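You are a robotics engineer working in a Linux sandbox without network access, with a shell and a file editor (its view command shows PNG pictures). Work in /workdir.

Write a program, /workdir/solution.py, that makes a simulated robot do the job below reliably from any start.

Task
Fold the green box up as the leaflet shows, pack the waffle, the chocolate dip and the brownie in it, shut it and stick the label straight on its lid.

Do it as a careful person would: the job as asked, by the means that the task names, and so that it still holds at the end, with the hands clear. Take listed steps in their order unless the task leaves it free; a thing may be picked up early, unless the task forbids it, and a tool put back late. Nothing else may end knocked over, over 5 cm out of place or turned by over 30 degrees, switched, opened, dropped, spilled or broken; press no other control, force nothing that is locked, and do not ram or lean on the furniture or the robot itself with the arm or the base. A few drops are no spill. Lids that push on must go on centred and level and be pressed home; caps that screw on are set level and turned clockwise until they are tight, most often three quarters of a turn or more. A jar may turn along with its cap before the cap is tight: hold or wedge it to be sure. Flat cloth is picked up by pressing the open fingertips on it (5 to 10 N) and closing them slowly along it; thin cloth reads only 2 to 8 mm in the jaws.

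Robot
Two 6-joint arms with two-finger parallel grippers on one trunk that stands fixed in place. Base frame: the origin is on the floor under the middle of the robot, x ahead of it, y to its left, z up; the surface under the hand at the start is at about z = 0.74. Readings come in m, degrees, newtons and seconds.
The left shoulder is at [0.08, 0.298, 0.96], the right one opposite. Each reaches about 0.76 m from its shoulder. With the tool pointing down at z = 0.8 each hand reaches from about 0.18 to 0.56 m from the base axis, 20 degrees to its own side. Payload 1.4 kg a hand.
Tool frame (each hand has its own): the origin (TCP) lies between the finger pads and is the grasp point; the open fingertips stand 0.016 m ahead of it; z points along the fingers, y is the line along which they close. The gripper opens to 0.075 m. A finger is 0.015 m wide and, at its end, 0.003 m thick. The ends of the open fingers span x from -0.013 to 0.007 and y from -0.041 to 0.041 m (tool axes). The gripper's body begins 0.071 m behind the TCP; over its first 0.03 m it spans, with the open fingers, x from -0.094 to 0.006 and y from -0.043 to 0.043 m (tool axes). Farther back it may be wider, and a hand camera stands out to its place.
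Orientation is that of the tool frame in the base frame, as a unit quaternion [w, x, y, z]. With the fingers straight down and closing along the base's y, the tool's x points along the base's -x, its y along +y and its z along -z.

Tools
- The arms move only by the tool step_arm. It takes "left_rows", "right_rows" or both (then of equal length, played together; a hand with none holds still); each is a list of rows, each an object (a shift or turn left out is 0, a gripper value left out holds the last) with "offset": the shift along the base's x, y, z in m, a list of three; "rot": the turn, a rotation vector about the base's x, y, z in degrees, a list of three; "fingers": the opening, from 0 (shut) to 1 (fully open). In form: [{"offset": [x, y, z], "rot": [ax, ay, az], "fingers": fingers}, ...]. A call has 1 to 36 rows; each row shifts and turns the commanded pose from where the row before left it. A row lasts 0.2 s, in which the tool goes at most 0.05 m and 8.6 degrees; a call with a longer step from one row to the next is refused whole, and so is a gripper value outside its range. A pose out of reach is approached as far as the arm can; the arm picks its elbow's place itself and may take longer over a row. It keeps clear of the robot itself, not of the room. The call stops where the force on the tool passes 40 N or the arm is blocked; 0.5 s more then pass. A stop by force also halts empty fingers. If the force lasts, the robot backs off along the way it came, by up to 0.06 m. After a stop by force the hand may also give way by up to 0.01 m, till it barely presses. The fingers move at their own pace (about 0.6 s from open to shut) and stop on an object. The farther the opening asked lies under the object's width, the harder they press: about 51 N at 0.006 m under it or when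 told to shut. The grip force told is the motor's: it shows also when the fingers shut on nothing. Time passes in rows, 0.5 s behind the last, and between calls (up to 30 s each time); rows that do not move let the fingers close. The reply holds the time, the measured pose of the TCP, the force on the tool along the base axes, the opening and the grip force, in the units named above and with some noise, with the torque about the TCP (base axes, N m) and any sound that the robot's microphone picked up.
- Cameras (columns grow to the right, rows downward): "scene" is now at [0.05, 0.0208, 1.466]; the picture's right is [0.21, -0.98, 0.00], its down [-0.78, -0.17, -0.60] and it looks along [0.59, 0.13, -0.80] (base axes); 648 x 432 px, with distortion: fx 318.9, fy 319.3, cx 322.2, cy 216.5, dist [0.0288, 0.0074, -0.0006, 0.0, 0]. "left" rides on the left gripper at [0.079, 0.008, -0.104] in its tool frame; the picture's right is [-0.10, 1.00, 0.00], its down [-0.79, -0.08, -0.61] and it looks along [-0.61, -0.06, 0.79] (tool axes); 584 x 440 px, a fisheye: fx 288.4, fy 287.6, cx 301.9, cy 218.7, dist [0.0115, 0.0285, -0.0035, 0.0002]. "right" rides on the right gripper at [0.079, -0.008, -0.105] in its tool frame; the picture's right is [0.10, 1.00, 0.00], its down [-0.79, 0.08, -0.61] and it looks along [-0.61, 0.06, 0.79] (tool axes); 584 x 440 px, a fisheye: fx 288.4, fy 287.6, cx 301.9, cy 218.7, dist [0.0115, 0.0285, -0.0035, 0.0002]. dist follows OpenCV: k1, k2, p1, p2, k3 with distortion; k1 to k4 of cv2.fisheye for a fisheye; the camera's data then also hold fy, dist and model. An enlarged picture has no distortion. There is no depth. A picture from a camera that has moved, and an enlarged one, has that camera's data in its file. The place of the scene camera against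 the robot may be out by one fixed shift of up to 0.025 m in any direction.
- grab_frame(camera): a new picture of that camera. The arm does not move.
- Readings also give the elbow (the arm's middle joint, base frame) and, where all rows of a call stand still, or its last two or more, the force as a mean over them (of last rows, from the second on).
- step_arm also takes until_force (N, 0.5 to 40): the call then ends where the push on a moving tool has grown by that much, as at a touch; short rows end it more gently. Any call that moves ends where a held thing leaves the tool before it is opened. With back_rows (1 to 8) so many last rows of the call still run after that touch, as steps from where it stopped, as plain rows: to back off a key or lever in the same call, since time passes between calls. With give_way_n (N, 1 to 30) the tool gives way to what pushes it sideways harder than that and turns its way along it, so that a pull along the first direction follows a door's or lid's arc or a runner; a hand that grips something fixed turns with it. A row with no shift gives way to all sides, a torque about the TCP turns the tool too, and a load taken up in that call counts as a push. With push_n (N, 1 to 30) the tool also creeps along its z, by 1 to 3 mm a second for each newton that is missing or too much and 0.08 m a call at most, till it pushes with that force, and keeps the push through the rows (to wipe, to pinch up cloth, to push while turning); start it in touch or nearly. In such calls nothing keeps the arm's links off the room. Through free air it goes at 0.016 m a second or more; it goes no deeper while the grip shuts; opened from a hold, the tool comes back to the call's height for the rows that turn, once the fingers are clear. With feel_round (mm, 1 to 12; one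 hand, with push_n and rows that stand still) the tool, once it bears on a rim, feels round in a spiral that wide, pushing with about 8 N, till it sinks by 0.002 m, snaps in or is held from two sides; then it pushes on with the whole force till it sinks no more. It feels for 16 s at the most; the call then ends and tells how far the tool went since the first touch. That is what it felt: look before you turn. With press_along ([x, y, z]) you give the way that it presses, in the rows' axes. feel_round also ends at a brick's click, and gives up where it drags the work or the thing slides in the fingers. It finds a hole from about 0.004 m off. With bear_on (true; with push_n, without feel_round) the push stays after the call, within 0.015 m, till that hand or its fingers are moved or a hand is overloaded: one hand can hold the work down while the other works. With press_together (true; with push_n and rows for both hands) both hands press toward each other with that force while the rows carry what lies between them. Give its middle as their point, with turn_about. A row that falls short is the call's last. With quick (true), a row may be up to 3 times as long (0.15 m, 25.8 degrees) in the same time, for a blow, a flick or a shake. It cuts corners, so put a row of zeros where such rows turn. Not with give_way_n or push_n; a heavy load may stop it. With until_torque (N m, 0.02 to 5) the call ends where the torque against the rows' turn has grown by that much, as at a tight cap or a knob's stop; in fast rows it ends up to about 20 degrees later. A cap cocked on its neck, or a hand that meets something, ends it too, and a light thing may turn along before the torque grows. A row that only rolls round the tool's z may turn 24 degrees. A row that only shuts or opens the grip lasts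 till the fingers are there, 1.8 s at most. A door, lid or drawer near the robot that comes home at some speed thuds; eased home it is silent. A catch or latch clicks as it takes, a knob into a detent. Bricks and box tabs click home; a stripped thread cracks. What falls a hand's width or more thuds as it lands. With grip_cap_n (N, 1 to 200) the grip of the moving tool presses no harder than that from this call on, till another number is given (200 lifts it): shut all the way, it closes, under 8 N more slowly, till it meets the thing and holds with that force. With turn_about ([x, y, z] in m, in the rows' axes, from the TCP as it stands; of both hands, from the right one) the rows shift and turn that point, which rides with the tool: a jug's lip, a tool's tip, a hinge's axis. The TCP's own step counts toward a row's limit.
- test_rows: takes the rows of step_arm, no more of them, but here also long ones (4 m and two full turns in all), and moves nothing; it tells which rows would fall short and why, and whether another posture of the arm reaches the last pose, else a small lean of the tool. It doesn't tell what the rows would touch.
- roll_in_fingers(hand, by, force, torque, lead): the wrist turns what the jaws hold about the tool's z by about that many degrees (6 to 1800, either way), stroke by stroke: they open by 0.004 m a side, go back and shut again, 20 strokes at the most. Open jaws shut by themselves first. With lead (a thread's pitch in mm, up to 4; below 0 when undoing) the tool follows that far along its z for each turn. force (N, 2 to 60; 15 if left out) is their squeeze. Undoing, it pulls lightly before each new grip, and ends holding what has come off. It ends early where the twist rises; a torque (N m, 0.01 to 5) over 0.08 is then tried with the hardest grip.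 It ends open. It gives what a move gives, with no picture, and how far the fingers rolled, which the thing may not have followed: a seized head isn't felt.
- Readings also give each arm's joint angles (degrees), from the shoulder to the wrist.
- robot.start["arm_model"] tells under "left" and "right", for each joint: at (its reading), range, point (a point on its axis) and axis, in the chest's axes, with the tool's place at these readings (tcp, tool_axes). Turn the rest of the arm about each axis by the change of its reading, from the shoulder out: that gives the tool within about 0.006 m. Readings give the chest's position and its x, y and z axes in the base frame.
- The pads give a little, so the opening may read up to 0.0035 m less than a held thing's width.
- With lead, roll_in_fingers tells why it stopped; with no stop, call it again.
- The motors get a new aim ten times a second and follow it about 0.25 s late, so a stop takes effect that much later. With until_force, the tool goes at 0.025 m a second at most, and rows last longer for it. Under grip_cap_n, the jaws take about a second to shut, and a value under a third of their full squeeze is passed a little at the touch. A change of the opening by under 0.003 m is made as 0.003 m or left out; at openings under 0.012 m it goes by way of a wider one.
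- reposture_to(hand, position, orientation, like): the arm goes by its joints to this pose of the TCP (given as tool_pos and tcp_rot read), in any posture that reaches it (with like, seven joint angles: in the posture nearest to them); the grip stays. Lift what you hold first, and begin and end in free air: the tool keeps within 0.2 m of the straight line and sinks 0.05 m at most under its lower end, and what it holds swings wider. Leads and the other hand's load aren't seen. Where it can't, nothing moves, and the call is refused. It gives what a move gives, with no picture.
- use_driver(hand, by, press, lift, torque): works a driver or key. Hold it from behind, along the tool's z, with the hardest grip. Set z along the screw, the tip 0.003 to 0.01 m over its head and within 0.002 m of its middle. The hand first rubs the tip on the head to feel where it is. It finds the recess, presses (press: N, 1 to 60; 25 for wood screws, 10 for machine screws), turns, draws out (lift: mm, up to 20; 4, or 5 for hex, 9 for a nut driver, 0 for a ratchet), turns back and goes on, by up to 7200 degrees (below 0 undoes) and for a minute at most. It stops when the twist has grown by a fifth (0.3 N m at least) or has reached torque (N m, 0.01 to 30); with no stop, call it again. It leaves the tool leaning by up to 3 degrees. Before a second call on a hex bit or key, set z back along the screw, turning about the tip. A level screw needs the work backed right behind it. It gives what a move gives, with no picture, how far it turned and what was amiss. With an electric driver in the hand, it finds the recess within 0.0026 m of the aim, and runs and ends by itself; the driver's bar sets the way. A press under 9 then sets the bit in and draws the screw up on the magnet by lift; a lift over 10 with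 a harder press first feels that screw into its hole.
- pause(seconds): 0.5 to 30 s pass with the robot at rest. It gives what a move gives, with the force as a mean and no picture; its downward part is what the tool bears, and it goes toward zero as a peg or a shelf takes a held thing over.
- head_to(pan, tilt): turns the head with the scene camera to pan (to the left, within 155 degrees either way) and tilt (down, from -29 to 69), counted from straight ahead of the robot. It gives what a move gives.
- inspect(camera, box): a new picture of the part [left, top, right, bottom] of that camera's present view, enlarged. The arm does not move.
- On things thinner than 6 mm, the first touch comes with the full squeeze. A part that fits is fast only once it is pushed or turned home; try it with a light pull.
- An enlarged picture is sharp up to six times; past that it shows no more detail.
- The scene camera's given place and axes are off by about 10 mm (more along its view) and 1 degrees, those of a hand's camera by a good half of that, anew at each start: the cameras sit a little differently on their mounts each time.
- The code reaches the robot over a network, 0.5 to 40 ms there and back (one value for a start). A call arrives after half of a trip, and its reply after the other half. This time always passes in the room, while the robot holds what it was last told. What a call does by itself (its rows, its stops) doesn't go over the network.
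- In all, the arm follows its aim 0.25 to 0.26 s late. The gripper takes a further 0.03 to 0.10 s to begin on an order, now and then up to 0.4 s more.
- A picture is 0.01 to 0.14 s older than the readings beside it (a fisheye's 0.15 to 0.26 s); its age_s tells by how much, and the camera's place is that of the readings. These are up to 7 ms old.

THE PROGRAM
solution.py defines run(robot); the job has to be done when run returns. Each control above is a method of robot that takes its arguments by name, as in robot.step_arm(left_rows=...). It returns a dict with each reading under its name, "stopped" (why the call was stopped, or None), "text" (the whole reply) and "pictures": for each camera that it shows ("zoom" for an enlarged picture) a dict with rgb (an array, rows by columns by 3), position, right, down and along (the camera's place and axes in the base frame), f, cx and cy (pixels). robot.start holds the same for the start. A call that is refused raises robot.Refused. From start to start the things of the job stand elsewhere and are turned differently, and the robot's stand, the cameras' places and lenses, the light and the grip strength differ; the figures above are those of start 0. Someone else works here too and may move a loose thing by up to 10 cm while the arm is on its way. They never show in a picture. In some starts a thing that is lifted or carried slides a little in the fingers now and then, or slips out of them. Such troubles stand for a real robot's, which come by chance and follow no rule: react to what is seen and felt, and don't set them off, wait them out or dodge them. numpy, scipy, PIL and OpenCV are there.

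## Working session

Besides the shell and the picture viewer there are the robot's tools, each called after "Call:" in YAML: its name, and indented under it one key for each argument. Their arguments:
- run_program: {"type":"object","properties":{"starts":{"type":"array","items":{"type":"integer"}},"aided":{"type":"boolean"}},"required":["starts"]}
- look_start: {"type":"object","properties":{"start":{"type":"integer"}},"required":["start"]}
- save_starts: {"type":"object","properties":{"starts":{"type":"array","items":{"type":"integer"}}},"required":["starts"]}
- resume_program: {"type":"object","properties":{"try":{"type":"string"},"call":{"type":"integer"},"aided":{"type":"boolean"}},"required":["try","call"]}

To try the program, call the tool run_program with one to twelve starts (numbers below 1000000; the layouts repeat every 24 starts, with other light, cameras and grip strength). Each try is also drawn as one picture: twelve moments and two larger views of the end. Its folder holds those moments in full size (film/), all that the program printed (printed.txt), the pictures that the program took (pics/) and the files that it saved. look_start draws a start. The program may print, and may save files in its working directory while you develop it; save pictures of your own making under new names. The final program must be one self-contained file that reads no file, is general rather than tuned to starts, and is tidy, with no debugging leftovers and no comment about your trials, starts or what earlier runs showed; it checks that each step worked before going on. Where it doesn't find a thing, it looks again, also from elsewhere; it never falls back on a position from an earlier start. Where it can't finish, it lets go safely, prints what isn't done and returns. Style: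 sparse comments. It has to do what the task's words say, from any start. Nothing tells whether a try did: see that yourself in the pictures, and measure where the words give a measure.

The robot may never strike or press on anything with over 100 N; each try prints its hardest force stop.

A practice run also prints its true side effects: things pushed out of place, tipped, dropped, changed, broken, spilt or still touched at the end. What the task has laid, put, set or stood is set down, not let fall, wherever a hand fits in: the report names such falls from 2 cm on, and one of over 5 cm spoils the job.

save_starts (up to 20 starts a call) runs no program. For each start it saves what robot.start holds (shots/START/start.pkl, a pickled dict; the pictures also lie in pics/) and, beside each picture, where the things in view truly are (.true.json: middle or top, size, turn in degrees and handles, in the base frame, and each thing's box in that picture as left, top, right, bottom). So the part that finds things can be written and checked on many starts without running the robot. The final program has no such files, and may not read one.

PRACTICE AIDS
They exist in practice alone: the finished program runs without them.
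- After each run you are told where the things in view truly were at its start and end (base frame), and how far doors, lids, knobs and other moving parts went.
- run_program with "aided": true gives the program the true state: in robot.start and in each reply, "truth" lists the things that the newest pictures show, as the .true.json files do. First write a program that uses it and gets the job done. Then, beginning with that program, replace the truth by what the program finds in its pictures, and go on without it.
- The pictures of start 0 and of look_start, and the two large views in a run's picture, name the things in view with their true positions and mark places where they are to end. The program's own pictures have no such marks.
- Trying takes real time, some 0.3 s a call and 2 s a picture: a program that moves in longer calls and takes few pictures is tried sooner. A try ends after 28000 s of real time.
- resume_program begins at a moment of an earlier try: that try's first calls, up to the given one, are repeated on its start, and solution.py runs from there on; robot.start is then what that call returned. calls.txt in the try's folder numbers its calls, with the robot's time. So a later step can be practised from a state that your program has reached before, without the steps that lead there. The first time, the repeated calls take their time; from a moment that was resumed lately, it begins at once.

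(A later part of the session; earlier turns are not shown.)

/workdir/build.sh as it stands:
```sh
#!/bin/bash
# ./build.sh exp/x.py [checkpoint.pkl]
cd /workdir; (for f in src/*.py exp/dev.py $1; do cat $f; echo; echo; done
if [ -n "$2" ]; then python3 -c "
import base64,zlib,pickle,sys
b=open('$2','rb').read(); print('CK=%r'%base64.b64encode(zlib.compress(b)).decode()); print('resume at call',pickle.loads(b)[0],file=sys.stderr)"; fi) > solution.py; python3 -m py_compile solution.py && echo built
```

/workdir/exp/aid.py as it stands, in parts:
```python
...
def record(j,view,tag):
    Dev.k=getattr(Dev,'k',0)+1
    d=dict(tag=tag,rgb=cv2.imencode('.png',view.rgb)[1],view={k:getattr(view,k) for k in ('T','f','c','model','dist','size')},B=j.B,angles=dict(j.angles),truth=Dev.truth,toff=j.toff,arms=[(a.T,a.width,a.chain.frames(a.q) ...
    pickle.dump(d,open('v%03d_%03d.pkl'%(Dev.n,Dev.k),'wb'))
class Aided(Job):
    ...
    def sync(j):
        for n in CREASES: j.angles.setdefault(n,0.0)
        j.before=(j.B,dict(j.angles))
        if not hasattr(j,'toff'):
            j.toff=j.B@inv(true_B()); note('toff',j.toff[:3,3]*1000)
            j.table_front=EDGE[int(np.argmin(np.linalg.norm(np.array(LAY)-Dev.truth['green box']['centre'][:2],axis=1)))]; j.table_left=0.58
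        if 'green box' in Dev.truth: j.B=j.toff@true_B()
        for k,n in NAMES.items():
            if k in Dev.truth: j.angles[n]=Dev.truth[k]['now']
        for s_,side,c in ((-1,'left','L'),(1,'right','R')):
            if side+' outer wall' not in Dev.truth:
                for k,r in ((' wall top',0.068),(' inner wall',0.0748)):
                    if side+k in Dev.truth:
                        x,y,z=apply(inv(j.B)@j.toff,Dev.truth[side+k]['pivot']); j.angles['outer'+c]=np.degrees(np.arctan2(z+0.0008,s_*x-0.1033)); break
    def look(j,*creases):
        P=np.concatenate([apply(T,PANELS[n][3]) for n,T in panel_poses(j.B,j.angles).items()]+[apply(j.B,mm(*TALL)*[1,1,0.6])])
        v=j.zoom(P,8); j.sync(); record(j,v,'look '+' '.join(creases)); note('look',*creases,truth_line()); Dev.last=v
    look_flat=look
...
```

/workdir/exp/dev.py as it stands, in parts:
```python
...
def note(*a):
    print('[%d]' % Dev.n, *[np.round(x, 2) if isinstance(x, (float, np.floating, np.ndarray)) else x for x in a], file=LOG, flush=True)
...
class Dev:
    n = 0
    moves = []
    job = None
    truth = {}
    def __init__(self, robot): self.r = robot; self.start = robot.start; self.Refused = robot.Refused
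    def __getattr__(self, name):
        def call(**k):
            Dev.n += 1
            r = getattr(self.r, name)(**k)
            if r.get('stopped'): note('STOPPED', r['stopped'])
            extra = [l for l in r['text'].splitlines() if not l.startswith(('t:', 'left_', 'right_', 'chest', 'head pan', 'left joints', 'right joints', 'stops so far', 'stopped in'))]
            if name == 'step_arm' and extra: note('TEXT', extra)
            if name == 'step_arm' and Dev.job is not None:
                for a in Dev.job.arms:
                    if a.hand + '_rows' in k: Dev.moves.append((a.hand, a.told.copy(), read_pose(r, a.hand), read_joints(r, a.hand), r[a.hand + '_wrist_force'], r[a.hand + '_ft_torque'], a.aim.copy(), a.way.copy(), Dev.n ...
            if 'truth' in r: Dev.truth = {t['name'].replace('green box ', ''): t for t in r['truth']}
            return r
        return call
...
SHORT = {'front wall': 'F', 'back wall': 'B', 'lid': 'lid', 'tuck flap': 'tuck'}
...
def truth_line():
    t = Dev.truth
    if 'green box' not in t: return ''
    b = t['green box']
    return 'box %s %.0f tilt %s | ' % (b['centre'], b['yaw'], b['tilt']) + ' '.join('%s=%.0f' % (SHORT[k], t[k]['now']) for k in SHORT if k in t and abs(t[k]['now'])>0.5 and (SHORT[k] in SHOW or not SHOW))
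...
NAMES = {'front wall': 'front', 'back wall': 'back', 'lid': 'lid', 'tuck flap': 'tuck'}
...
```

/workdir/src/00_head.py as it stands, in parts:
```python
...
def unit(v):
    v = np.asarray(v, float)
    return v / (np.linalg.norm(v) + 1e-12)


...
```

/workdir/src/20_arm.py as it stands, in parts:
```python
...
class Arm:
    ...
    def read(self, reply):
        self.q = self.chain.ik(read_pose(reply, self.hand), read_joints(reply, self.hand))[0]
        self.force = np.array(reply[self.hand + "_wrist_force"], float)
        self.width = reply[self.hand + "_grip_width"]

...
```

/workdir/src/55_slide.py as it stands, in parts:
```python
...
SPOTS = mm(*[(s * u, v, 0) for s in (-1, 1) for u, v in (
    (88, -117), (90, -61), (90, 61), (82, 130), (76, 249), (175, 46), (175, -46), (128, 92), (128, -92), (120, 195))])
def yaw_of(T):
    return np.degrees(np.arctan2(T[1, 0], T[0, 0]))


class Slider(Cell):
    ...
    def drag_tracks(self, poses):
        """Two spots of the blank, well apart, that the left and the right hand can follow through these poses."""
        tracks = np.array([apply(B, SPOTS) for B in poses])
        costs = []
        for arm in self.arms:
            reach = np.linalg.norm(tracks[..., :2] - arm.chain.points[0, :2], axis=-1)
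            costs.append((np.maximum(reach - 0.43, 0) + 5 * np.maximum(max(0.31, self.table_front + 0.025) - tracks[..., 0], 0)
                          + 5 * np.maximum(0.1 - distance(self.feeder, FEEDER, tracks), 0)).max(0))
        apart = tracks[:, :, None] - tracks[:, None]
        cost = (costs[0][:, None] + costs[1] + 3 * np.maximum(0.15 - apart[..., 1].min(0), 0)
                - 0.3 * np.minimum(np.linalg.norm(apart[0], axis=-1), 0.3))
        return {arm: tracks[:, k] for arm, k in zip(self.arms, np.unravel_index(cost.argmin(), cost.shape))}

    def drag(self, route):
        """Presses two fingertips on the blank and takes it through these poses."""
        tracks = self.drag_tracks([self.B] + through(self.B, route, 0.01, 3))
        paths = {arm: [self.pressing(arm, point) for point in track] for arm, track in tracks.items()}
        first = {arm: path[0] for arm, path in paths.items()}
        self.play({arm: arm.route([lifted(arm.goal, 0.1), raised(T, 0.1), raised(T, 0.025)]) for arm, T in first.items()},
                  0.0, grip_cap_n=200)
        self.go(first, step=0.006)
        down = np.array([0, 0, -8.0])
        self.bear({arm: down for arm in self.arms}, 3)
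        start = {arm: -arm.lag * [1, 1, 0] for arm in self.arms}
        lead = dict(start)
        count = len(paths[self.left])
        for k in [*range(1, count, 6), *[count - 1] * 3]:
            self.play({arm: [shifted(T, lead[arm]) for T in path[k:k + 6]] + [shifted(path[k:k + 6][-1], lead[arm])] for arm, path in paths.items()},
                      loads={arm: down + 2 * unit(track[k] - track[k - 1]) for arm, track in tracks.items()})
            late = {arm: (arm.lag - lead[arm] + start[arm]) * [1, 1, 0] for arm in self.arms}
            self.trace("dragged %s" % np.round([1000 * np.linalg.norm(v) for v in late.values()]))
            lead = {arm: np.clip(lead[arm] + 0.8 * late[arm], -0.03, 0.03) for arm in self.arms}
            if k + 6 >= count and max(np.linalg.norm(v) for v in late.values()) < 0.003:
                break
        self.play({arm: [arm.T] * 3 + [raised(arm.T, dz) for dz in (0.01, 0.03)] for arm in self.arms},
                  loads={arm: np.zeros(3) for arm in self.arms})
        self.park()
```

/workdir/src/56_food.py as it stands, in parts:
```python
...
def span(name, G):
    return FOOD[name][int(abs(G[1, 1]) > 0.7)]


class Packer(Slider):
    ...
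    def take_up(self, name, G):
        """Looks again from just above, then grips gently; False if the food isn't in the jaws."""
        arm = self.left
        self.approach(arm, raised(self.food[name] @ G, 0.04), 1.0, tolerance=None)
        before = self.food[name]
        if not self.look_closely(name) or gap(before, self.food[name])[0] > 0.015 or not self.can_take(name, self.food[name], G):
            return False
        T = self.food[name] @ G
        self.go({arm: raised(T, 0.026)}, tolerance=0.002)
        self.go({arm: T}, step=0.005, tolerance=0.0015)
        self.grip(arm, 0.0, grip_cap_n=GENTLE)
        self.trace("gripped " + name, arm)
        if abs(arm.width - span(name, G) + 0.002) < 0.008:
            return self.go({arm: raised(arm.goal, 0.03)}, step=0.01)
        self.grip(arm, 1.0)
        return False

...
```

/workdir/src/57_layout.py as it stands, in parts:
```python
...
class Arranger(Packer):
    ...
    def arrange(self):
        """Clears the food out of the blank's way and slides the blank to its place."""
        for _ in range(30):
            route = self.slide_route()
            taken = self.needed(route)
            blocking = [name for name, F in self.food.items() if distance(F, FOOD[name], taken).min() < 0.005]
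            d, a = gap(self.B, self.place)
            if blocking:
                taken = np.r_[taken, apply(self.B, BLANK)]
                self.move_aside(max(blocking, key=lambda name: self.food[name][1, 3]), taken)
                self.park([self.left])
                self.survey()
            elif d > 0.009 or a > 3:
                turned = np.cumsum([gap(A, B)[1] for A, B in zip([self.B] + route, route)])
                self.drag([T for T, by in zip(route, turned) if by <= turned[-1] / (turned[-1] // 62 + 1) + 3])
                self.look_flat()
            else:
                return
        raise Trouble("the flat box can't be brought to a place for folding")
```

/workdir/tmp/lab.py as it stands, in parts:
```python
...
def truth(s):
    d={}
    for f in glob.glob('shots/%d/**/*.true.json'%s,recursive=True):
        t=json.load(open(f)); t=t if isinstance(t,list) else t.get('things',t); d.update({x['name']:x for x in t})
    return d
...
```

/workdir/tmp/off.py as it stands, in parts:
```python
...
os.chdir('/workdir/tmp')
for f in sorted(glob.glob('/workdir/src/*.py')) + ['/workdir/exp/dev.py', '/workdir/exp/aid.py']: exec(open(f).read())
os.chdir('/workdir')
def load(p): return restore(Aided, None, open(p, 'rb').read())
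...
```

```bash
cd /workdir && python3 - <<'EOF'
def sub(f,a,b):
    s=open(f).read(); assert s.count(a)>=1,(f,a); open(f,'w').write(s.replace(a,b,1))
sub('src/55_slide.py','np.array([0, 0, -8.0])','np.array([0, 0, -12.0])')
sub('src/55_slide.py','down + 2 * unit(','down + 3.5 * unit(')
sub('src/55_slide.py','''tracks), 0)).max(0))''','''tracks), 0)).max(0) + self.tried)''')
sub('src/55_slide.py','''        return {arm: tracks[:, k] for arm, k in zip(self.arms, np.unravel_index(cost.argmin(), cost.shape))}''','''        chosen = list(np.unravel_index(cost.argmin(), cost.shape))
        self.tried[chosen] += 0.008
        return {arm: tracks[:, k] for arm, k in zip(self.arms, chosen)}''')
sub('src/57_layout.py','''        for _ in range(30):
            route''','''        self.tried = np.zeros(len(SPOTS))
        for _ in range(30):
            route''')
sub('src/56_food.py','if abs(arm.width - span(name, G) + 0.002) < 0.008:','if -0.017 < arm.width - span(name, G) < 0.006:')
sub('exp/dev.py',"            if 'truth' in r: Dev.truth = {t['name'].replace('green box ', ''): t for t in r['truth']}\n","            if 'truth' in r: Dev.truth = {t['name'].replace('green box ', ''): t for t in r['truth']}; Dev.known.update({k: dict(t, call=Dev.n) for k, t in Dev.truth.items()})\n")
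sub('exp/dev.py',"    truth = {}\n","    truth = {}\n    known = {}\n")
sub('exp/aid.py',"            if k in Dev.truth: j.angles[n]=Dev.truth[k]['now']","            if k in Dev.known: j.angles[n]=Dev.known[k]['now']")
sub('exp/aid.py',"truth=Dev.truth,","truth=Dev.truth,known=dict(Dev.known),call=Dev.n,")
sub('exp/aid.py',"note('look',*creases,truth_line())","note('look',*creases,np.round(j.B[:2,3]*1000),'%.0f'%yaw_of(j.B),' '.join('%s=%.0f%s'%(SHORT[k],j.angles[n],'' if k in Dev.truth else '?') for k,n in NAMES.items() if abs(j.angles[n])>0.6))")
EOF
grep -n "'close\|close " exp/aid.py | head -3; python3 - <<'EOF'
import pickle
m=pickle.load(open('/workdir/runs/070_start0/moves.pkl','rb'))
print([(x[8],x[-1]) for x in m if 91<=x[8]<=100])
EOF
```

```text
46:        v=j.hand_view(j.left); j.things(); record(j,v,'close '+name); return True
48:        v=j.hand_view(arm); j.things(); record(j,v,'close label'); return True
[(91, ''), (92, ''), (92, ''), (93, ''), (93, ''), (94, 'feL=14'), (94, 'feL=14'), (95, 'feL=25'), (95, 'feL=25'), (96, 'feL=36'), (96, 'feL=36'), (97, 'feL=12'), (97, 'feL=12'), (98, ''), (99, '')]
```

```bash
cd /workdir && ./build.sh exp/aid.py
```

```text
built
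```

Call:
run_program:
  starts: [0,2,4,6,9,13,19]
  aided: true

```text
start 0: the program ran to its end; ended at 526 s after 265 calls; force stops 0; side effects: waffle box right back ear is still touched; waffle box left side is still touched; waffle box left inner is still touched; waffle box right front ear is still touched; picture: runs/071_start0/film.png
truly, at the start (base frame, m): green box middle [0.432, 0.085, 0.741], turned -76.0 degrees; waffle middle [0.457, 0.403, 0.749], turned 129.0 degrees; green box inside top [0.435, 0.086, 0.743], turned -76.0 degrees; chocolate dip middle [0.32, 0.573, 0.748], turned -28.0 degrees; brownie middle [0.336, 0.398, 0.748], turned 170.0 degrees; label middle [0.402, -0.283, 0.815], turned -84.0 degrees; label feeder middle [0.439, -0.279, 0.777], turned -84.0 degrees; green box left inner wall middle [0.379, 0.29, 0.741], turned to 0.0 degrees (shut 90.0, open 0.0); green box left front ear middle [0.309, 0.185, 0.741], turned to -0.0 degrees (shut 90.0, open 0.0); green box left wall top middle [0.388, 0.255, 0.741], turned to 0.0 degrees (shut 90.0, open 0.0); green box left outer wall middle [0.397, 0.219, 0.741], turned to 0.0 degrees (shut 90.0, open 0.0); green box left back ear middle [0.491, 0.233, 0.741], turned to 0.0 degrees (shut 90.0, open 0.0); green box front wall middle [0.339, 0.062, 0.741], turned to 0.0 degrees (shut 90.0, open 0.0); green box right inner wall middle [0.485, -0.119, 0.741], turned to 0.0 degrees (shut 90.0, open 0.0); green box back wall middle [0.524, 0.109, 0.741], turned to -0.0 degrees (shut 90.0, open 0.0); green box right front ear middle [0.372, -0.062, 0.741], turned to -0.0 degrees (shut 90.0, open 0.0)
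truly, at the end (base frame, m): green box middle [0.429, 0.083, 0.741], turned -88.0 degrees; waffle middle [0.468, 0.427, 0.749], turned 129.0 degrees; green box inside top [0.433, 0.083, 0.743], turned -88.0 degrees; brownie middle [0.336, 0.398, 0.748], turned 170.0 degrees; green box left inner wall middle [0.425, 0.179, 0.777], turned to 102.1 degrees (shut 90.0, open 0.0); green box left outer wall middle [0.425, 0.186, 0.776], turned to 89.9 degrees (shut 90.0, open 0.0); green box left front ear middle [0.388, 0.181, 0.776], turned to 89.6 degrees (shut 90.0, open 0.0); green box left wall top middle [0.425, 0.182, 0.81], turned to 78.2 degrees (shut 90.0, open 0.0); green box right front ear middle [0.395, -0.019, 0.776], turned to 89.3 degrees (shut 90.0, open 0.0); green box left back ear middle [0.459, 0.184, 0.774], turned to 89.6 degrees (shut 90.0, open 0.0); green box right outer wall middle [0.433, -0.051, 0.758], turned to 28.3 degrees (shut 90.0, open 0.0); green box right wall top middle [0.434, -0.083, 0.777], turned to 22.2 degrees (shut 90.0, open 0.0); green box right inner wall middle [0.435, -0.105, 0.805], turned to 1.3 degrees (shut 90.0, open 0.0); green box right lid wing middle [0.494, -0.033, 0.87], turned to 0.7 degrees (shut 90.0, open 0.0); green box back wall middle [0.49, 0.085, 0.776], turned to 90.9 degrees (shut 90.0, open 0.0); green box front wall middle [0.364, 0.08, 0.775], turned to 85.0 degrees (shut 90.0, open 0.0)
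truly, parts that move: green box left inner wall turns from 90 (shut) to 0 (open) degrees: 0 at the start, 0 to 111.3 on the way, 102.1 at the end; green box left front ear turns from 90 (shut) to 0 (open) degrees: -0 at the start, -78.5 to 172 on the way, 89.6 at the end; green box left wall top turns from 90 (shut) to 0 (open) degrees: 0 at the start, 0 to 93.4 on the way, 78.2 at the end; green box left outer wall turns from 90 (shut) to 0 (open) degrees: 0 at the start, -0.1 to 90.4 on the way, 89.9 at the end; green box left back ear turns from 90 (shut) to 0 (open) degrees: 0 at the start, 0 to 172 on the way, 89.6 at the end; green box front wall turns from 90 (shut) to 0 (open) degrees: 0 at the start, 0 to 161.6 on the way, 85 at the end; green box right inner wall turns from 90 (shut) to 0 (open) degrees: 0 at the start, -0.9 to 14.8 on the way, 1.3 at the end; green box back wall turns from 90 (shut) to 0 (open) degrees: -0 at the start, -0 to 90.9 on the way, 90.9 at the end

start 2: the program ran to its end; ended at 2070 s after 2209 calls; force stops 0; side effects: waffle box on the floor; box waffle broken; picture: runs/071_start2/film.png
truly, at the start (base frame, m): green box middle [0.404, -0.057, 0.741], turned -89.0 degrees; waffle middle [0.737, 0.215, 0.749], turned 39.0 degrees; green box inside top [0.408, -0.057, 0.743], turned -89.0 degrees; chocolate dip middle [0.379, 0.241, 0.748], turned -14.0 degrees; brownie middle [0.619, 0.247, 0.748], turned 58.0 degrees; label middle [0.387, -0.423, 0.815], turned -121.0 degrees; green box right front ear middle [0.312, -0.186, 0.741], turned to -0.0 degrees (shut 90.0, open 0.0); green box right outer wall middle [0.406, -0.194, 0.741], turned to 0.0 degrees (shut 90.0, open 0.0); green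 box right wall top middle [0.407, -0.232, 0.741], turned to 0.0 degrees (shut 90.0, open 0.0); green box right inner wall middle [0.407, -0.268, 0.741], turned to 0.0 degrees (shut 90.0, open 0.0); green box front wall middle [0.309, -0.058, 0.741], turned to 0.0 degrees (shut 90.0, open 0.0); green box right back ear middle [0.5, -0.183, 0.741], turned to 0.0 degrees (shut 90.0, open 0.0); green box back wall middle [0.5, -0.055, 0.741], turned to -0.0 degrees (shut 90.0, open 0.0); green box right lid wing middle [0.596, -0.171, 0.741], turned to 0.0 degrees (shut 90.0, open 0.0); green box left front ear middle [0.308, 0.069, 0.741], turned to -0.0 degrees (shut 90.0, open 0.0); label feeder middle [0.42, -0.442, 0.777], turned -121.0 degrees
truly, at the end (base frame, m): green box middle [0.449, 0.046, 0.063], turned -141.0 degrees; waffle middle [0.36, 0.051, 0.747], turned -49.0 degrees; green box inside top [0.45, 0.044, 0.059], turned -141.0 degrees; chocolate dip middle [0.388, 0.022, 0.762], turned -44.0 degrees; brownie middle [0.438, 0.089, 0.748], turned 62.0 degrees; label middle [0.387, -0.423, 0.815], turned -121.0 degrees; label feeder middle [0.42, -0.442, 0.777], turned -121.0 degrees
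truly, parts that move: green box right front ear turns from 90 (shut) to 0 (open) degrees: -0 at the start, -78.3 to 172 on the way, 89.6 at the end; green box right outer wall turns from 90 (shut) to 0 (open) degrees: 0 at the start, 0 to 90.4 on the way, 89.7 at the end; green box right wall top turns from 90 (shut) to 0 (open) degrees: 0 at the start, 0 to 99.1 on the way, 79.6 at the end; green box right inner wall turns from 90 (shut) to 0 (open) degrees: 0 at the start, -0.9 to 111.5 on the way, 99.7 at the end; green box front wall turns from 90 (shut) to 0 (open) degrees: 0 at the start, 0 to 161.6 on the way, 88.9 at the end; green box right back ear turns from 90 (shut) to 0 (open) degrees: 0 at the start, 0 to 172 on the way, 89.6 at the end; green box back wall turns from 90 (shut) to 0 (open) degrees: -0 at the start, -0 to 91 on the way, 90.9 at the end; green box right lid wing turns from 90 (shut) to 0 (open) degrees: 0 at the start, 0 to 0.7 on the way, 0.7 at the end

start 4: the program ran to its end; ended at 822 s after 488 calls; force stops 0; side effects: waffle was let fall 5 cm into its place; picture: runs/071_start4/film.png
truly, at the start (base frame, m): green box middle [0.465, -0.068, 0.741], turned -49.0 degrees; waffle middle [0.615, 0.276, 0.749], turned -153.0 degrees; green box inside top [0.468, -0.066, 0.743], turned -49.0 degrees; chocolate dip middle [0.406, 0.312, 0.748], turned 69.0 degrees; brownie middle [0.42, 0.2, 0.748], turned 177.0 degrees; label middle [0.491, -0.455, 0.815], turned -99.0 degrees; green box left inner wall middle [0.327, 0.092, 0.741], turned to 0.0 degrees (shut 90.0, open 0.0); green box left wall top middle [0.351, 0.064, 0.741], turned to 0.0 degrees (shut 90.0, open 0.0); label feeder middle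 [0.528, -0.461, 0.777], turned -99.0 degrees; green box left outer wall middle [0.375, 0.036, 0.741], turned to 0.0 degrees (shut 90.0, open 0.0); green box left front ear middle [0.31, -0.033, 0.741], turned to -0.0 degrees (shut 90.0, open 0.0); green box left back ear middle [0.453, 0.09, 0.741], turned to 0.0 degrees (shut 90.0, open 0.0); green box left lid wing middle [0.532, 0.145, 0.741], turned to 0.0 degrees (shut 90.0, open 0.0); green box front wall middle [0.393, -0.13, 0.741], turned to 0.0 degrees (shut 90.0, open 0.0); green box back wall middle [0.537, -0.006, 0.741], turned to -0.0 degrees (shut 90.0, open 0.0); green box right front ear middle [0.477, -0.226, 0.741], turned to -0.0 degrees (shut 90.0, open 0.0)
truly, at the end (base frame, m): green box middle [0.299, -0.138, 0.803], turned -104.0 degrees; waffle middle [0.356, 0.029, 0.749], turned 91.0 degrees; green box inside top [0.301, -0.139, 0.799], turned -104.0 degrees; chocolate dip middle [0.401, 0.373, 0.748], turned 68.0 degrees; brownie middle [0.502, 0.372, 0.748], turned 177.0 degrees; label middle [0.491, -0.455, 0.815], turned -99.0 degrees; green box right front ear middle [0.306, -0.244, 0.837], turned to 89.6 degrees (shut 90.0, open 0.0); green box right outer wall middle [0.307, -0.247, 0.803], turned to 89.7 degrees (shut 90.0, open 0.0); green box right inner wall middle [0.31, -0.241, 0.803], turned to 98.4 degrees (shut 90.0, open 0.0); green box right lid wing middle [0.394, -0.284, 0.742], turned to 1.2 degrees (shut 90.0, open 0.0); green box front wall middle [0.332, -0.147, 0.864], turned to 90.2 degrees (shut 90.0, open 0.0); label feeder middle [0.528, -0.461, 0.777], turned -99.0 degrees; green box lid middle [0.423, -0.17, 0.742], turned to -0.2 degrees (shut 90.0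, open 0.0)
truly, parts that move: green box left inner wall turns from 90 (shut) to 0 (open) degrees: 0 at the start, 0 to 111.2 on the way, 99.8 at the end; green box left wall top turns from 90 (shut) to 0 (open) degrees: 0 at the start, -0.3 to 88 on the way, 79.5 at the end; green box left outer wall turns from 90 (shut) to 0 (open) degrees: 0 at the start, 0 to 90.5 on the way, 89.9 at the end; green box left front ear turns from 90 (shut) to 0 (open) degrees: -0 at the start, -78.6 to 172 on the way, 89.6 at the end; green box left back ear turns from 90 (shut) to 0 (open) degrees: 0 at the start, 0 to 172 on the way, 89.6 at the end; green box left lid wing turns from 90 (shut) to 0 (open) degrees: 0 at the start, -3.1 to 1 on the way, 0.9 at the end; green box front wall turns from 90 (shut) to 0 (open) degrees: 0 at the start, 0 to 161.7 on the way, 90.2 at the end; green box back wall turns from 90 (shut) to 0 (open) degrees: -0 at the start, -0 to 91 on the way, 90.2 at the end

start 6: the program ran to its end; ended at 451 s after 234 calls; force stops 0; side effects: waffle box is still touched; picture: runs/071_start6/film.png
truly, at the start (base frame, m): green box middle [0.464, 0.207, 0.741], turned 160.0 degrees; waffle middle [0.487, 0.477, 0.749], turned 83.0 degrees; green box inside top [0.463, 0.203, 0.743], turned 160.0 degrees; chocolate dip middle [0.34, 0.428, 0.748], turned -86.0 degrees; brownie middle [0.276, 0.526, 0.748], turned -27.0 degrees; label middle [0.31, -0.199, 0.815], turned -95.0 degrees; green box right lid wing middle [0.289, 0.069, 0.741], turned to 0.0 degrees (shut 90.0, open 0.0); green box lid middle [0.399, 0.029, 0.741], turned to -0.0 degrees (shut 90.0, open 0.0); green box right back ear middle [0.312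, 0.162, 0.741], turned to 0.0 degrees (shut 90.0, open 0.0); green box tuck flap middle [0.368, -0.056, 0.741], turned to -0.0 degrees (shut 90.0, open 0.0); green box back wall middle [0.432, 0.117, 0.741], turned to -0.0 degrees (shut 90.0, open 0.0); green box right outer wall middle [0.335, 0.254, 0.741], turned to 0.0 degrees (shut 90.0, open 0.0); label feeder middle [0.348, -0.202, 0.777], turned -95.0 degrees; green box right wall top middle [0.3, 0.267, 0.741], turned to 0.0 degrees (shut 90.0, open 0.0); green box right inner wall middle [0.266, 0.28, 0.741], turned to 0.0 degrees (shut 90.0, open 0.0); green box left lid wing middle [0.509, -0.012, 0.741], turned to 0.0 degrees (shut 90.0, open 0.0)
truly, at the end (base frame, m): green box middle [0.427, 0.121, 0.741], turned -90.0 degrees; waffle middle [0.487, 0.477, 0.749], turned 83.0 degrees; green box inside top [0.431, 0.121, 0.743], turned -90.0 degrees; chocolate dip middle [0.34, 0.428, 0.748], turned -86.0 degrees; label middle [0.31, -0.199, 0.815], turned -95.0 degrees; green box front wall middle [0.352, 0.121, 0.772], turned to 66.0 degrees (shut 90.0, open 0.0); green box back wall middle [0.523, 0.12, 0.741], turned to 0.0 degrees (shut 90.0, open 0.0); green box left front ear middle [0.378, 0.22, 0.783], turned to 92.0 degrees (shut 90.0, open 0.0); green box left outer wall middle [0.428, 0.252, 0.761], turned to 34.7 degrees (shut 90.0, open 0.0); green box left back ear middle [0.522, 0.219, 0.769], turned to 92.1 degrees (shut 90.0, open 0.0); green box right front ear middle [0.377, 0.021, 0.783], turned to 89.6 degrees (shut 90.0, open 0.0); green box left wall top middle [0.428, 0.282, 0.783], turned to 22.9 degrees (shut 90.0, open 0.0); green box right back ear middle [0.521, 0.022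, 0.769], turned to 94.1 degrees (shut 90.0, open 0.0); green box right outer wall middle [0.427, -0.017, 0.746], turned to 7.4 degrees (shut 90.0, open 0.0); green box left inner wall middle [0.428, 0.301, 0.815], turned to 1.3 degrees (shut 90.0, open 0.0); green box lid middle [0.617, 0.12, 0.741], turned to -0.0 degrees (shut 90.0, open 0.0)
truly, parts that move: green box right lid wing turns from 90 (shut) to 0 (open) degrees: 0 at the start, 0 to 0.7 on the way, 0.7 at the end; green box lid turns from 90 (shut) to 0 (open) degrees: -0 at the start, -0 to -0 on the way, -0 at the end; green box right back ear turns from 90 (shut) to 0 (open) degrees: 0 at the start, 0 to 172 on the way, 94.1 at the end; green box tuck flap turns from 90 (shut) to 0 (open) degrees: -0 at the start, -0 to -0 on the way, 0 at the end; green box back wall turns from 90 (shut) to 0 (open) degrees: -0 at the start, -0 to -0 on the way, 0 at the end; green box right outer wall turns from 90 (shut) to 0 (open) degrees: 0 at the start, 0 to 27 on the way, 7.4 at the end; green box right wall top turns from 90 (shut) to 0 (open) degrees: 0 at the start, -0.2 to 47.3 on the way, 21.1 at the end; green box right inner wall turns from 90 (shut) to 0 (open) degrees: 0 at the start, -1.6 to 14.7 on the way, 0.4 at the end

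start 9: the program ran to its end; ended at 543 s after 301 calls; force stops 0; side effects: waffle box right back ear is still touched; waffle box left side is still touched; waffle box left inner is still touched; picture: runs/071_start9/film.png
truly, at the start (base frame, m): green box middle [0.397, -0.025, 0.741], turned -87.0 degrees; waffle middle [0.607, 0.253, 0.749], turned -78.0 degrees; green box inside top [0.401, -0.025, 0.743], turned -87.0 degrees; chocolate dip middle [0.5, 0.401, 0.748], turned 154.0 degrees; brownie middle [0.375, 0.326, 0.748], turned -4.0 degrees; label middle [0.546, -0.444, 0.815], turned -97.0 degrees; green box right front ear middle [0.31, -0.158, 0.741], turned to -0.0 degrees (shut 90.0, open 0.0); green box front wall middle [0.301, -0.031, 0.741], turned to 0.0 degrees (shut 90.0, open 0.0); green box right outer wall middle [0.405, -0.163, 0.741], turned to 0.0 degrees (shut 90.0, open 0.0); green box right wall top middle [0.407, -0.2, 0.741], turned to 0.0 degrees (shut 90.0, open 0.0); green box right inner wall middle [0.409, -0.237, 0.741], turned to 0.0 degrees (shut 90.0, open 0.0); green box right back ear middle [0.498, -0.147, 0.741], turned to 0.0 degrees (shut 90.0, open 0.0); green box back wall middle [0.492, -0.02, 0.741], turned to -0.0 degrees (shut 90.0, open 0.0); green box left front ear middle [0.295, 0.096, 0.741], turned to -0.0 degrees (shut 90.0, open 0.0); green box left outer wall middle [0.389, 0.112, 0.741], turned to 0.0 degrees (shut 90.0, open 0.0); green box left wall top middle [0.386, 0.149, 0.741], turned to 0.0 degrees (shut 90.0, open 0.0)
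truly, at the end (base frame, m): green box middle [0.421, 0.038, 0.741], turned -91.0 degrees; waffle middle [0.582, 0.301, 0.749], turned -78.0 degrees; green box inside top [0.425, 0.038, 0.743], turned -91.0 degrees; chocolate dip middle [0.5, 0.401, 0.748], turned 154.0 degrees; brownie middle [0.367, 0.323, 0.748], turned -4.0 degrees; label middle [0.546, -0.444, 0.815], turned -97.0 degrees; green box left outer wall middle [0.423, 0.141, 0.776], turned to 90.0 degrees (shut 90.0, open 0.0); green box left inner wall middle [0.423, 0.135, 0.778], turned to 108.5 degrees (shut 90.0, open 0.0); green box left front ear middle [0.386, 0.139, 0.777], turned to 89.6 degrees (shut 90.0, open 0.0); green box left wall top middle [0.423, 0.138, 0.811], turned to 71.6 degrees (shut 90.0, open 0.0); green box right front ear middle [0.381, -0.066, 0.777], turned to 79.1 degrees (shut 90.0, open 0.0); green box left back ear middle [0.456, 0.137, 0.774], turned to 89.6 degrees (shut 90.0, open 0.0); green box right outer wall middle [0.418, -0.095, 0.759], turned to 31.0 degrees (shut 90.0, open 0.0); green box right wall top middle [0.418, -0.126, 0.779], turned to 23.7 degrees (shut 90.0, open 0.0); green box right inner wall middle [0.418, -0.146, 0.81], turned to 1.3 degrees (shut 90.0, open 0.0); green box back wall middle [0.482, 0.037, 0.776], turned to 91.2 degrees (shut 90.0, open 0.0)
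truly, parts that move: green box right front ear turns from 90 (shut) to 0 (open) degrees: -0 at the start, -78.7 to 172 on the way, 79.1 at the end; green box front wall turns from 90 (shut) to 0 (open) degrees: 0 at the start, 0 to 161.7 on the way, 84.4 at the end; green box right outer wall turns from 90 (shut) to 0 (open) degrees: 0 at the start, 0 to 71 on the way, 31 at the end; green box right wall top turns from 90 (shut) to 0 (open) degrees: 0 at the start, 0 to 47.8 on the way, 23.7 at the end; green box right inner wall turns from 90 (shut) to 0 (open) degrees: 0 at the start, -0.9 to 14.7 on the way, 1.3 at the end; green box right back ear turns from 90 (shut) to 0 (open) degrees: 0 at the start, 0 to 172 on the way, 102.1 at the end; green box back wall turns from 90 (shut) to 0 (open) degrees: -0 at the start, -0 to 91.2 on the way, 91.2 at the end; green box left front ear turns from 90 (shut) to 0 (open) degrees: -0 at the start, -78.7 to 172 on the way, 89.6 at the end

start 13: the program ran to its end; ended at 575 s after 317 calls; force stops 0; side effects: waffle box right back ear is still touched; waffle box left side is still touched; waffle box left inner is still touched; waffle box right front ear is still touched; picture: runs/071_start13/film.png
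truly, at the start (base frame, m): green box middle [0.551, 0.025, 0.741], turned 59.0 degrees; waffle middle [0.537, 0.402, 0.749], turned -91.0 degrees; green box inside top [0.547, 0.027, 0.743], turned 59.0 degrees; chocolate dip middle [0.41, 0.321, 0.748], turned 25.0 degrees; label middle [0.44, -0.296, 0.815], turned -92.0 degrees; green box tuck flap middle [0.311, 0.169, 0.741], turned to -0.0 degrees (shut 90.0, open 0.0); green box lid middle [0.388, 0.123, 0.741], turned to -0.0 degrees (shut 90.0, open 0.0); green box right lid wing middle [0.449, 0.223, 0.741], turned to 0.0 degrees (shut 90.0, open 0.0); green box left lid wing middle [0.327, 0.022, 0.741], turned to 0.0 degrees (shut 90.0, open 0.0); green box left back ear middle [0.404, -0.036, 0.741], turned to 0.0 degrees (shut 90.0, open 0.0); green box back wall middle [0.469, 0.074, 0.741], turned to -0.0 degrees (shut 90.0, open 0.0); green box right back ear middle [0.536, 0.183, 0.741], turned to 0.0 degrees (shut 90.0, open 0.0); green box left inner wall middle [0.441, -0.156, 0.741], turned to 0.0 degrees (shut 90.0, open 0.0); green box left wall top middle [0.46, -0.125, 0.741], turned to 0.0 degrees (shut 90.0, open 0.0); green box left outer wall middle [0.479, -0.093, 0.741], turned to 0.0 degrees (shut 90.0, open 0.0); green box right outer wall middle [0.622, 0.142, 0.741], turned to 0.0 degrees (shut 90.0, open 0.0)
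truly, at the end (base frame, m): green box middle [0.439, 0.056, 0.741], turned -89.0 degrees; waffle middle [0.525, 0.427, 0.749], turned -92.0 degrees; green box inside top [0.443, 0.056, 0.743], turned -89.0 degrees; chocolate dip middle [0.424, 0.381, 0.748], turned 26.0 degrees; brownie middle [0.736, 0.359, 0.748], turned -4.0 degrees; label middle [0.44, -0.296, 0.815], turned -92.0 degrees; green box left inner wall middle [0.437, 0.153, 0.779], turned to 116.6 degrees (shut 90.0, open 0.0); green box left outer wall middle [0.437, 0.159, 0.776], turned to 90.3 degrees (shut 90.0, open 0.0); green box left front ear middle [0.4, 0.155, 0.777], turned to 89.8 degrees (shut 90.0, open 0.0); green box left wall top middle [0.437, 0.156, 0.811], turned to 63.2 degrees (shut 90.0, open 0.0); green box right front ear middle [0.404, -0.047, 0.777], turned to 86.0 degrees (shut 90.0, open 0.0); green box left back ear middle [0.476, 0.156, 0.778], turned to 89.9 degrees (shut 90.0, open 0.0); green box right outer wall middle [0.442, -0.077, 0.759], turned to 30.6 degrees (shut 90.0, open 0.0); green box right wall top middle [0.443, -0.108, 0.779], turned to 21.2 degrees (shut 90.0, open 0.0); green box right inner wall middle [0.443, -0.13, 0.808], turned to 1.3 degrees (shut 90.0, open 0.0); green box back wall middle [0.505, 0.057, 0.775], turned to 82.4 degrees (shut 90.0, open 0.0)
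truly, parts that move: green box tuck flap turns from 90 (shut) to 0 (open) degrees: -0 at the start, -0 to -0 on the way, 0 at the end; green box lid turns from 90 (shut) to 0 (open) degrees: -0 at the start, -0.1 to -0 on the way, -0.1 at the end; green box right lid wing turns from 90 (shut) to 0 (open) degrees: 0 at the start, 0 to 0.8 on the way, 0.7 at the end; green box left lid wing turns from 90 (shut) to 0 (open) degrees: 0 at the start, 0 to 0.1 on the way, 0 at the end; green box left back ear turns from 90 (shut) to 0 (open) degrees: 0 at the start, 0 to 172 on the way, 89.9 at the end; green box back wall turns from 90 (shut) to 0 (open) degrees: -0 at the start, -0 to 82.4 on the way, 82.4 at the end; green box right back ear turns from 90 (shut) to 0 (open) degrees: 0 at the start, 0 to 172 on the way, 99.9 at the end; green box left inner wall turns from 90 (shut) to 0 (open) degrees: 0 at the start, 0 to 117.6 on the way, 116.6 at the end

start 19: the program ran to its end; ended at 450 s after 253 calls; force stops 0; side effects: waffle box right back ear is still touched; waffle box left side is still touched; waffle box left inner is still touched; waffle box right front ear is still touched; picture: runs/071_start19/film.png
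truly, at the start (base frame, m): green box middle [0.455, -0.081, 0.741], turned -119.0 degrees; waffle middle [0.627, 0.272, 0.749], turned 133.0 degrees; green box inside top [0.458, -0.083, 0.743], turned -119.0 degrees; chocolate dip middle [0.495, 0.284, 0.748], turned 61.0 degrees; brownie middle [0.396, 0.412, 0.748], turned 42.0 degrees; label middle [0.522, -0.446, 0.815], turned -98.0 degrees; green box right front ear middle [0.311, -0.147, 0.741], turned to -0.0 degrees (shut 90.0, open 0.0); green box front wall middle [0.372, -0.035, 0.741], turned to 0.0 degrees (shut 90.0, open 0.0); green box right outer wall middle [0.389, -0.201, 0.741], turned to 0.0 degrees (shut 90.0, open 0.0); green box right wall top middle [0.37, -0.234, 0.741], turned to 0.0 degrees (shut 90.0, open 0.0); green box right inner wall middle [0.353, -0.266, 0.741], turned to 0.0 degrees (shut 90.0, open 0.0); green box left front ear middle [0.434, 0.076, 0.741], turned to -0.0 degrees (shut 90.0, open 0.0); green box right back ear middle [0.476, -0.238, 0.741], turned to 0.0 degrees (shut 90.0, open 0.0); green box back wall middle [0.539, -0.127, 0.741], turned to -0.0 degrees (shut 90.0, open 0.0); green box left outer wall middle [0.521, 0.039, 0.741], turned to 0.0 degrees (shut 90.0, open 0.0); green box left wall top middle [0.539, 0.072, 0.741], turned to 0.0 degrees (shut 90.0, open 0.0)
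truly, at the end (base frame, m): green box middle [0.426, 0.043, 0.741], turned -93.0 degrees; waffle middle [0.627, 0.272, 0.749], turned 133.0 degrees; green box inside top [0.43, 0.043, 0.743], turned -93.0 degrees; chocolate dip middle [0.478, 0.374, 0.748], turned 61.0 degrees; brownie middle [0.396, 0.412, 0.748], turned 42.0 degrees; label middle [0.522, -0.446, 0.815], turned -98.0 degrees; green box left outer wall middle [0.432, 0.146, 0.776], turned to 89.8 degrees (shut 90.0, open 0.0); green box left inner wall middle [0.432, 0.14, 0.778], turned to 103.6 degrees (shut 90.0, open 0.0); green box left wall top middle [0.432, 0.143, 0.81], turned to 76.6 degrees (shut 90.0, open 0.0); green box right front ear middle [0.387, -0.055, 0.774], turned to 89.9 degrees (shut 90.0, open 0.0); green box right outer wall middle [0.419, -0.09, 0.759], turned to 30.1 degrees (shut 90.0, open 0.0); green box right wall top middle [0.417, -0.121, 0.778], turned to 22.7 degrees (shut 90.0, open 0.0); green box right inner wall middle [0.416, -0.143, 0.808], turned to 1.3 degrees (shut 90.0, open 0.0); green box back wall middle [0.491, 0.039, 0.776], turned to 84.7 degrees (shut 90.0, open 0.0); green box right lid wing middle [0.493, -0.079, 0.869], turned to 0.6 degrees (shut 90.0, open 0.0); green box front wall middle [0.365, 0.046, 0.775], turned to 90.3 degrees (shut 90.0, open 0.0)
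truly, parts that move: green box right front ear turns from 90 (shut) to 0 (open) degrees: -0 at the start, -78.9 to 172 on the way, 89.9 at the end; green box front wall turns from 90 (shut) to 0 (open) degrees: 0 at the start, 0 to 162.1 on the way, 90.3 at the end; green box right outer wall turns from 90 (shut) to 0 (open) degrees: 0 at the start, -0.1 to 69.4 on the way, 30.1 at the end; green box right wall top turns from 90 (shut) to 0 (open) degrees: 0 at the start, -0.2 to 45.6 on the way, 22.7 at the end; green box right inner wall turns from 90 (shut) to 0 (open) degrees: 0 at the start, -1.1 to 14.7 on the way, 1.3 at the end; green box left front ear turns from 90 (shut) to 0 (open) degrees: -0 at the start, -78.9 to 172 on the way, 89.6 at the end; green box right back ear turns from 90 (shut) to 0 (open) degrees: 0 at the start, 0 to 172 on the way, 101 at the end; green box back wall turns from 90 (shut) to 0 (open) degrees: -0 at the start, -0 to 84.7 on the way, 84.7 at the end
```

```bash
cd /workdir; cat > tmp/lg.sh <<'EOF'
#!/bin/bash
# lg.sh RUN from-pattern [width]
sed -n "/$2/,\$p" /workdir/runs/$1*/log.txt | grep -v CKPT | sed 's/box \[[^]]*\] -\?[0-9]* tilt/t/' | cut -c1-${3:-230}
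EOF
chmod +x tmp/lg.sh; for s in 0 9 13 19; do echo "== $s"; tmp/lg.sh 071_start$s "== lock_sides"; done
```

```text
== 0
[234] == lock_sides
[247] look back [424.  86.] -88 F=85 B=91 lid=-1 feL=91? beL=92 oL=30? tL=21? iL=1? feR=89 beR=101 oR=28 tR=22 iR=1 wR=1
[254] shut t 0 | feL=90 beL=90 oL=90 tL=69 iL=111 feR=89 beR=101 oR=28 tR=22 iR=1 l tip [-102.4   -4.5   22.3] err [-9.   0.5  3.1] F [-7. -3.  5.] w17
[258] down 0 t 0 | feL=90 beL=90 oL=90 tL=75 iL=105 feR=89 beR=101 oR=28 tR=22 iR=1 l tip [-99.2  -5.4  20.6] err [ 0.8 -0.4 -1.4] F [ 1.  2. 15.] w9
[260] down 0 t 0 | feL=90 beL=90 oL=90 tL=75 iL=105 feR=89 beR=101 oR=28 tR=22 iR=1 l tip [-99.7  -6.9  19. ] err [ 0.3 -1.9 -3. ] F [ 1.  3. 22.] w9
[262] down 0 t 0 | feL=90 beL=90 oL=90 tL=77 iL=103 feR=89 beR=101 oR=28 tR=22 iR=1 l tip [-99.8  -7.6  15.8] err [ 0.2 -2.6 -6.2] F [ 2.  3. 26.] w9
[264] TROUBLE the left side is not locked ['Traceback (most recent call last):', "    note('==',name); getattr(j,name)(); ckpt(j,name)", '  File "solution.py", line 1594, in lock_sides']
[265] end t 0 | feL=90 beL=90 oL=90 tL=78 iL=102 feR=89 beR=101 oR=28 tR=22 iR=1 
== 9
[268] == lock_sides
[283] look back [420.  45.] -91 F=84 B=85 feL=92? beL=93 oL=30? tL=22? iL=1? feR=90 beR=102 oR=31 tR=24 iR=1 wR=1
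[290] shut t 0 | feL=90 beL=90 oL=90 tL=68 iL=112 feR=79 beR=102 oR=31 tR=24 iR=1 l tip [-101.8   -3.2   20.6] err [-8.3  1.8  1.4] F [-5. -2.  5.] w17
[294] down 0 t 0 | feL=90 beL=90 oL=90 tL=69 iL=111 feR=79 beR=102 oR=31 tR=24 iR=1 l tip [-98.6  -4.2  18.5] err [ 1.4  0.8 -3.5] F [ 2.  3. 15.] w9
[296] down 0 t 0 | feL=90 beL=90 oL=90 tL=69 iL=111 feR=79 beR=102 oR=31 tR=24 iR=1 l tip [-99.   -6.   16.3] err [ 1.  -1.  -5.7] F [ 1.  2. 24.] w9
[298] down 0 t 0 | feL=90 beL=90 oL=90 tL=71 iL=109 feR=79 beR=102 oR=31 tR=24 iR=1 l tip [-99.   -6.1  13.8] err [ 1.  -1.1 -8.2] F [ 2.  4. 26.] w9
[300] TROUBLE the left side is not locked ['Traceback (most recent call last):', "    note('==',name); getattr(j,name)(); ckpt(j,name)", '  File "solution.py", line 1594, in lock_sides']
[301] end t 0 | feL=90 beL=90 oL=90 tL=72 iL=108 feR=79 beR=102 oR=31 tR=24 iR=1 
== 13
[287] == lock_sides
[299] look back [436.  58.] -89 F=85 B=82 feL=92? beL=92 oL=33? tL=19? iL=1? feR=86 beR=100 oR=31 tR=21 iR=1 wR=1
[306] shut t 0 | feL=90 beL=90 oL=90 tL=66 iL=114 feR=86 beR=100 oR=31 tR=21 iR=1 l tip [-104.2   -6.1   20.2] err [-10.8  -1.1   1. ] F [-6. -3.  8.] w17
[310] down 0 t 0 | feL=90 beL=90 oL=90 tL=62 iL=118 feR=86 beR=100 oR=31 tR=21 iR=1 l tip [-101.2   -7.4   19.2] err [-1.2 -2.4 -2.8] F [ 2.  2. 17.] w9
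[312] down 0 t 0 | feL=90 beL=90 oL=90 tL=62 iL=118 feR=86 beR=100 oR=31 tR=21 iR=1 l tip [-102.1   -8.8   15.9] err [-2.1 -3.8 -6.1] F [ 1.  3. 23.] w9
[314] down 0 t 0 | feL=90 beL=90 oL=90 tL=63 iL=117 feR=86 beR=100 oR=31 tR=21 iR=1 l tip [-101.1   -9.4   14.1] err [-1.1 -4.4 -7.9] F [ 1.  2. 28.] w9
[316] TROUBLE the left side is not locked ['Traceback (most recent call last):', "    note('==',name); getattr(j,name)(); ckpt(j,name)", '  File "solution.py", line 1594, in lock_sides']
[317] end t 0 | feL=90 beL=90 oL=90 tL=63 iL=117 feR=86 beR=100 oR=31 tR=21 iR=1 
== 19
[221] == lock_sides
[235] look back [424.  41.] -93 F=90 B=84 feL=92? beL=93 oL=29? tL=21? iL=1? feR=89 beR=100 oR=30 tR=23 iR=1
[242] shut t 0 | feL=90 beL=90 oL=90 tL=68 iL=112 feR=90 beR=101 oR=30 tR=23 iR=1 l tip [-102.8   -3.    20.5] err [-9.3  2.   1.3] F [-7. -4.  7.] w17
[246] down 0 t 0 | feL=90 beL=90 oL=90 tL=74 iL=106 feR=90 beR=101 oR=30 tR=23 iR=1 l tip [-99.8  -5.   19.2] err [ 0.2  0.  -2.8] F [ 2.  1. 18.] w9
[248] down 0 t 0 | feL=90 beL=90 oL=90 tL=74 iL=106 feR=90 beR=101 oR=30 tR=23 iR=1 l tip [-100.9   -8.    15.4] err [-0.9 -3.  -6.6] F [ 1.  1. 25.] w9
[250] down 0 t 0 | feL=90 beL=90 oL=90 tL=76 iL=104 feR=90 beR=101 oR=30 tR=23 iR=1 l tip [-100.8   -7.5   15. ] err [-0.8 -2.5 -7. ] F [ 1.  2. 28.] w9
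[252] TROUBLE the left side is not locked ['Traceback (most recent call last):', "    note('==',name); getattr(j,name)(); ckpt(j,name)", '  File "solution.py", line 1594, in lock_sides']
[253] end t 0 | feL=90 beL=90 oL=90 tL=77 iL=104 feR=90 beR=101 oR=30 tR=23 iR=1 
```

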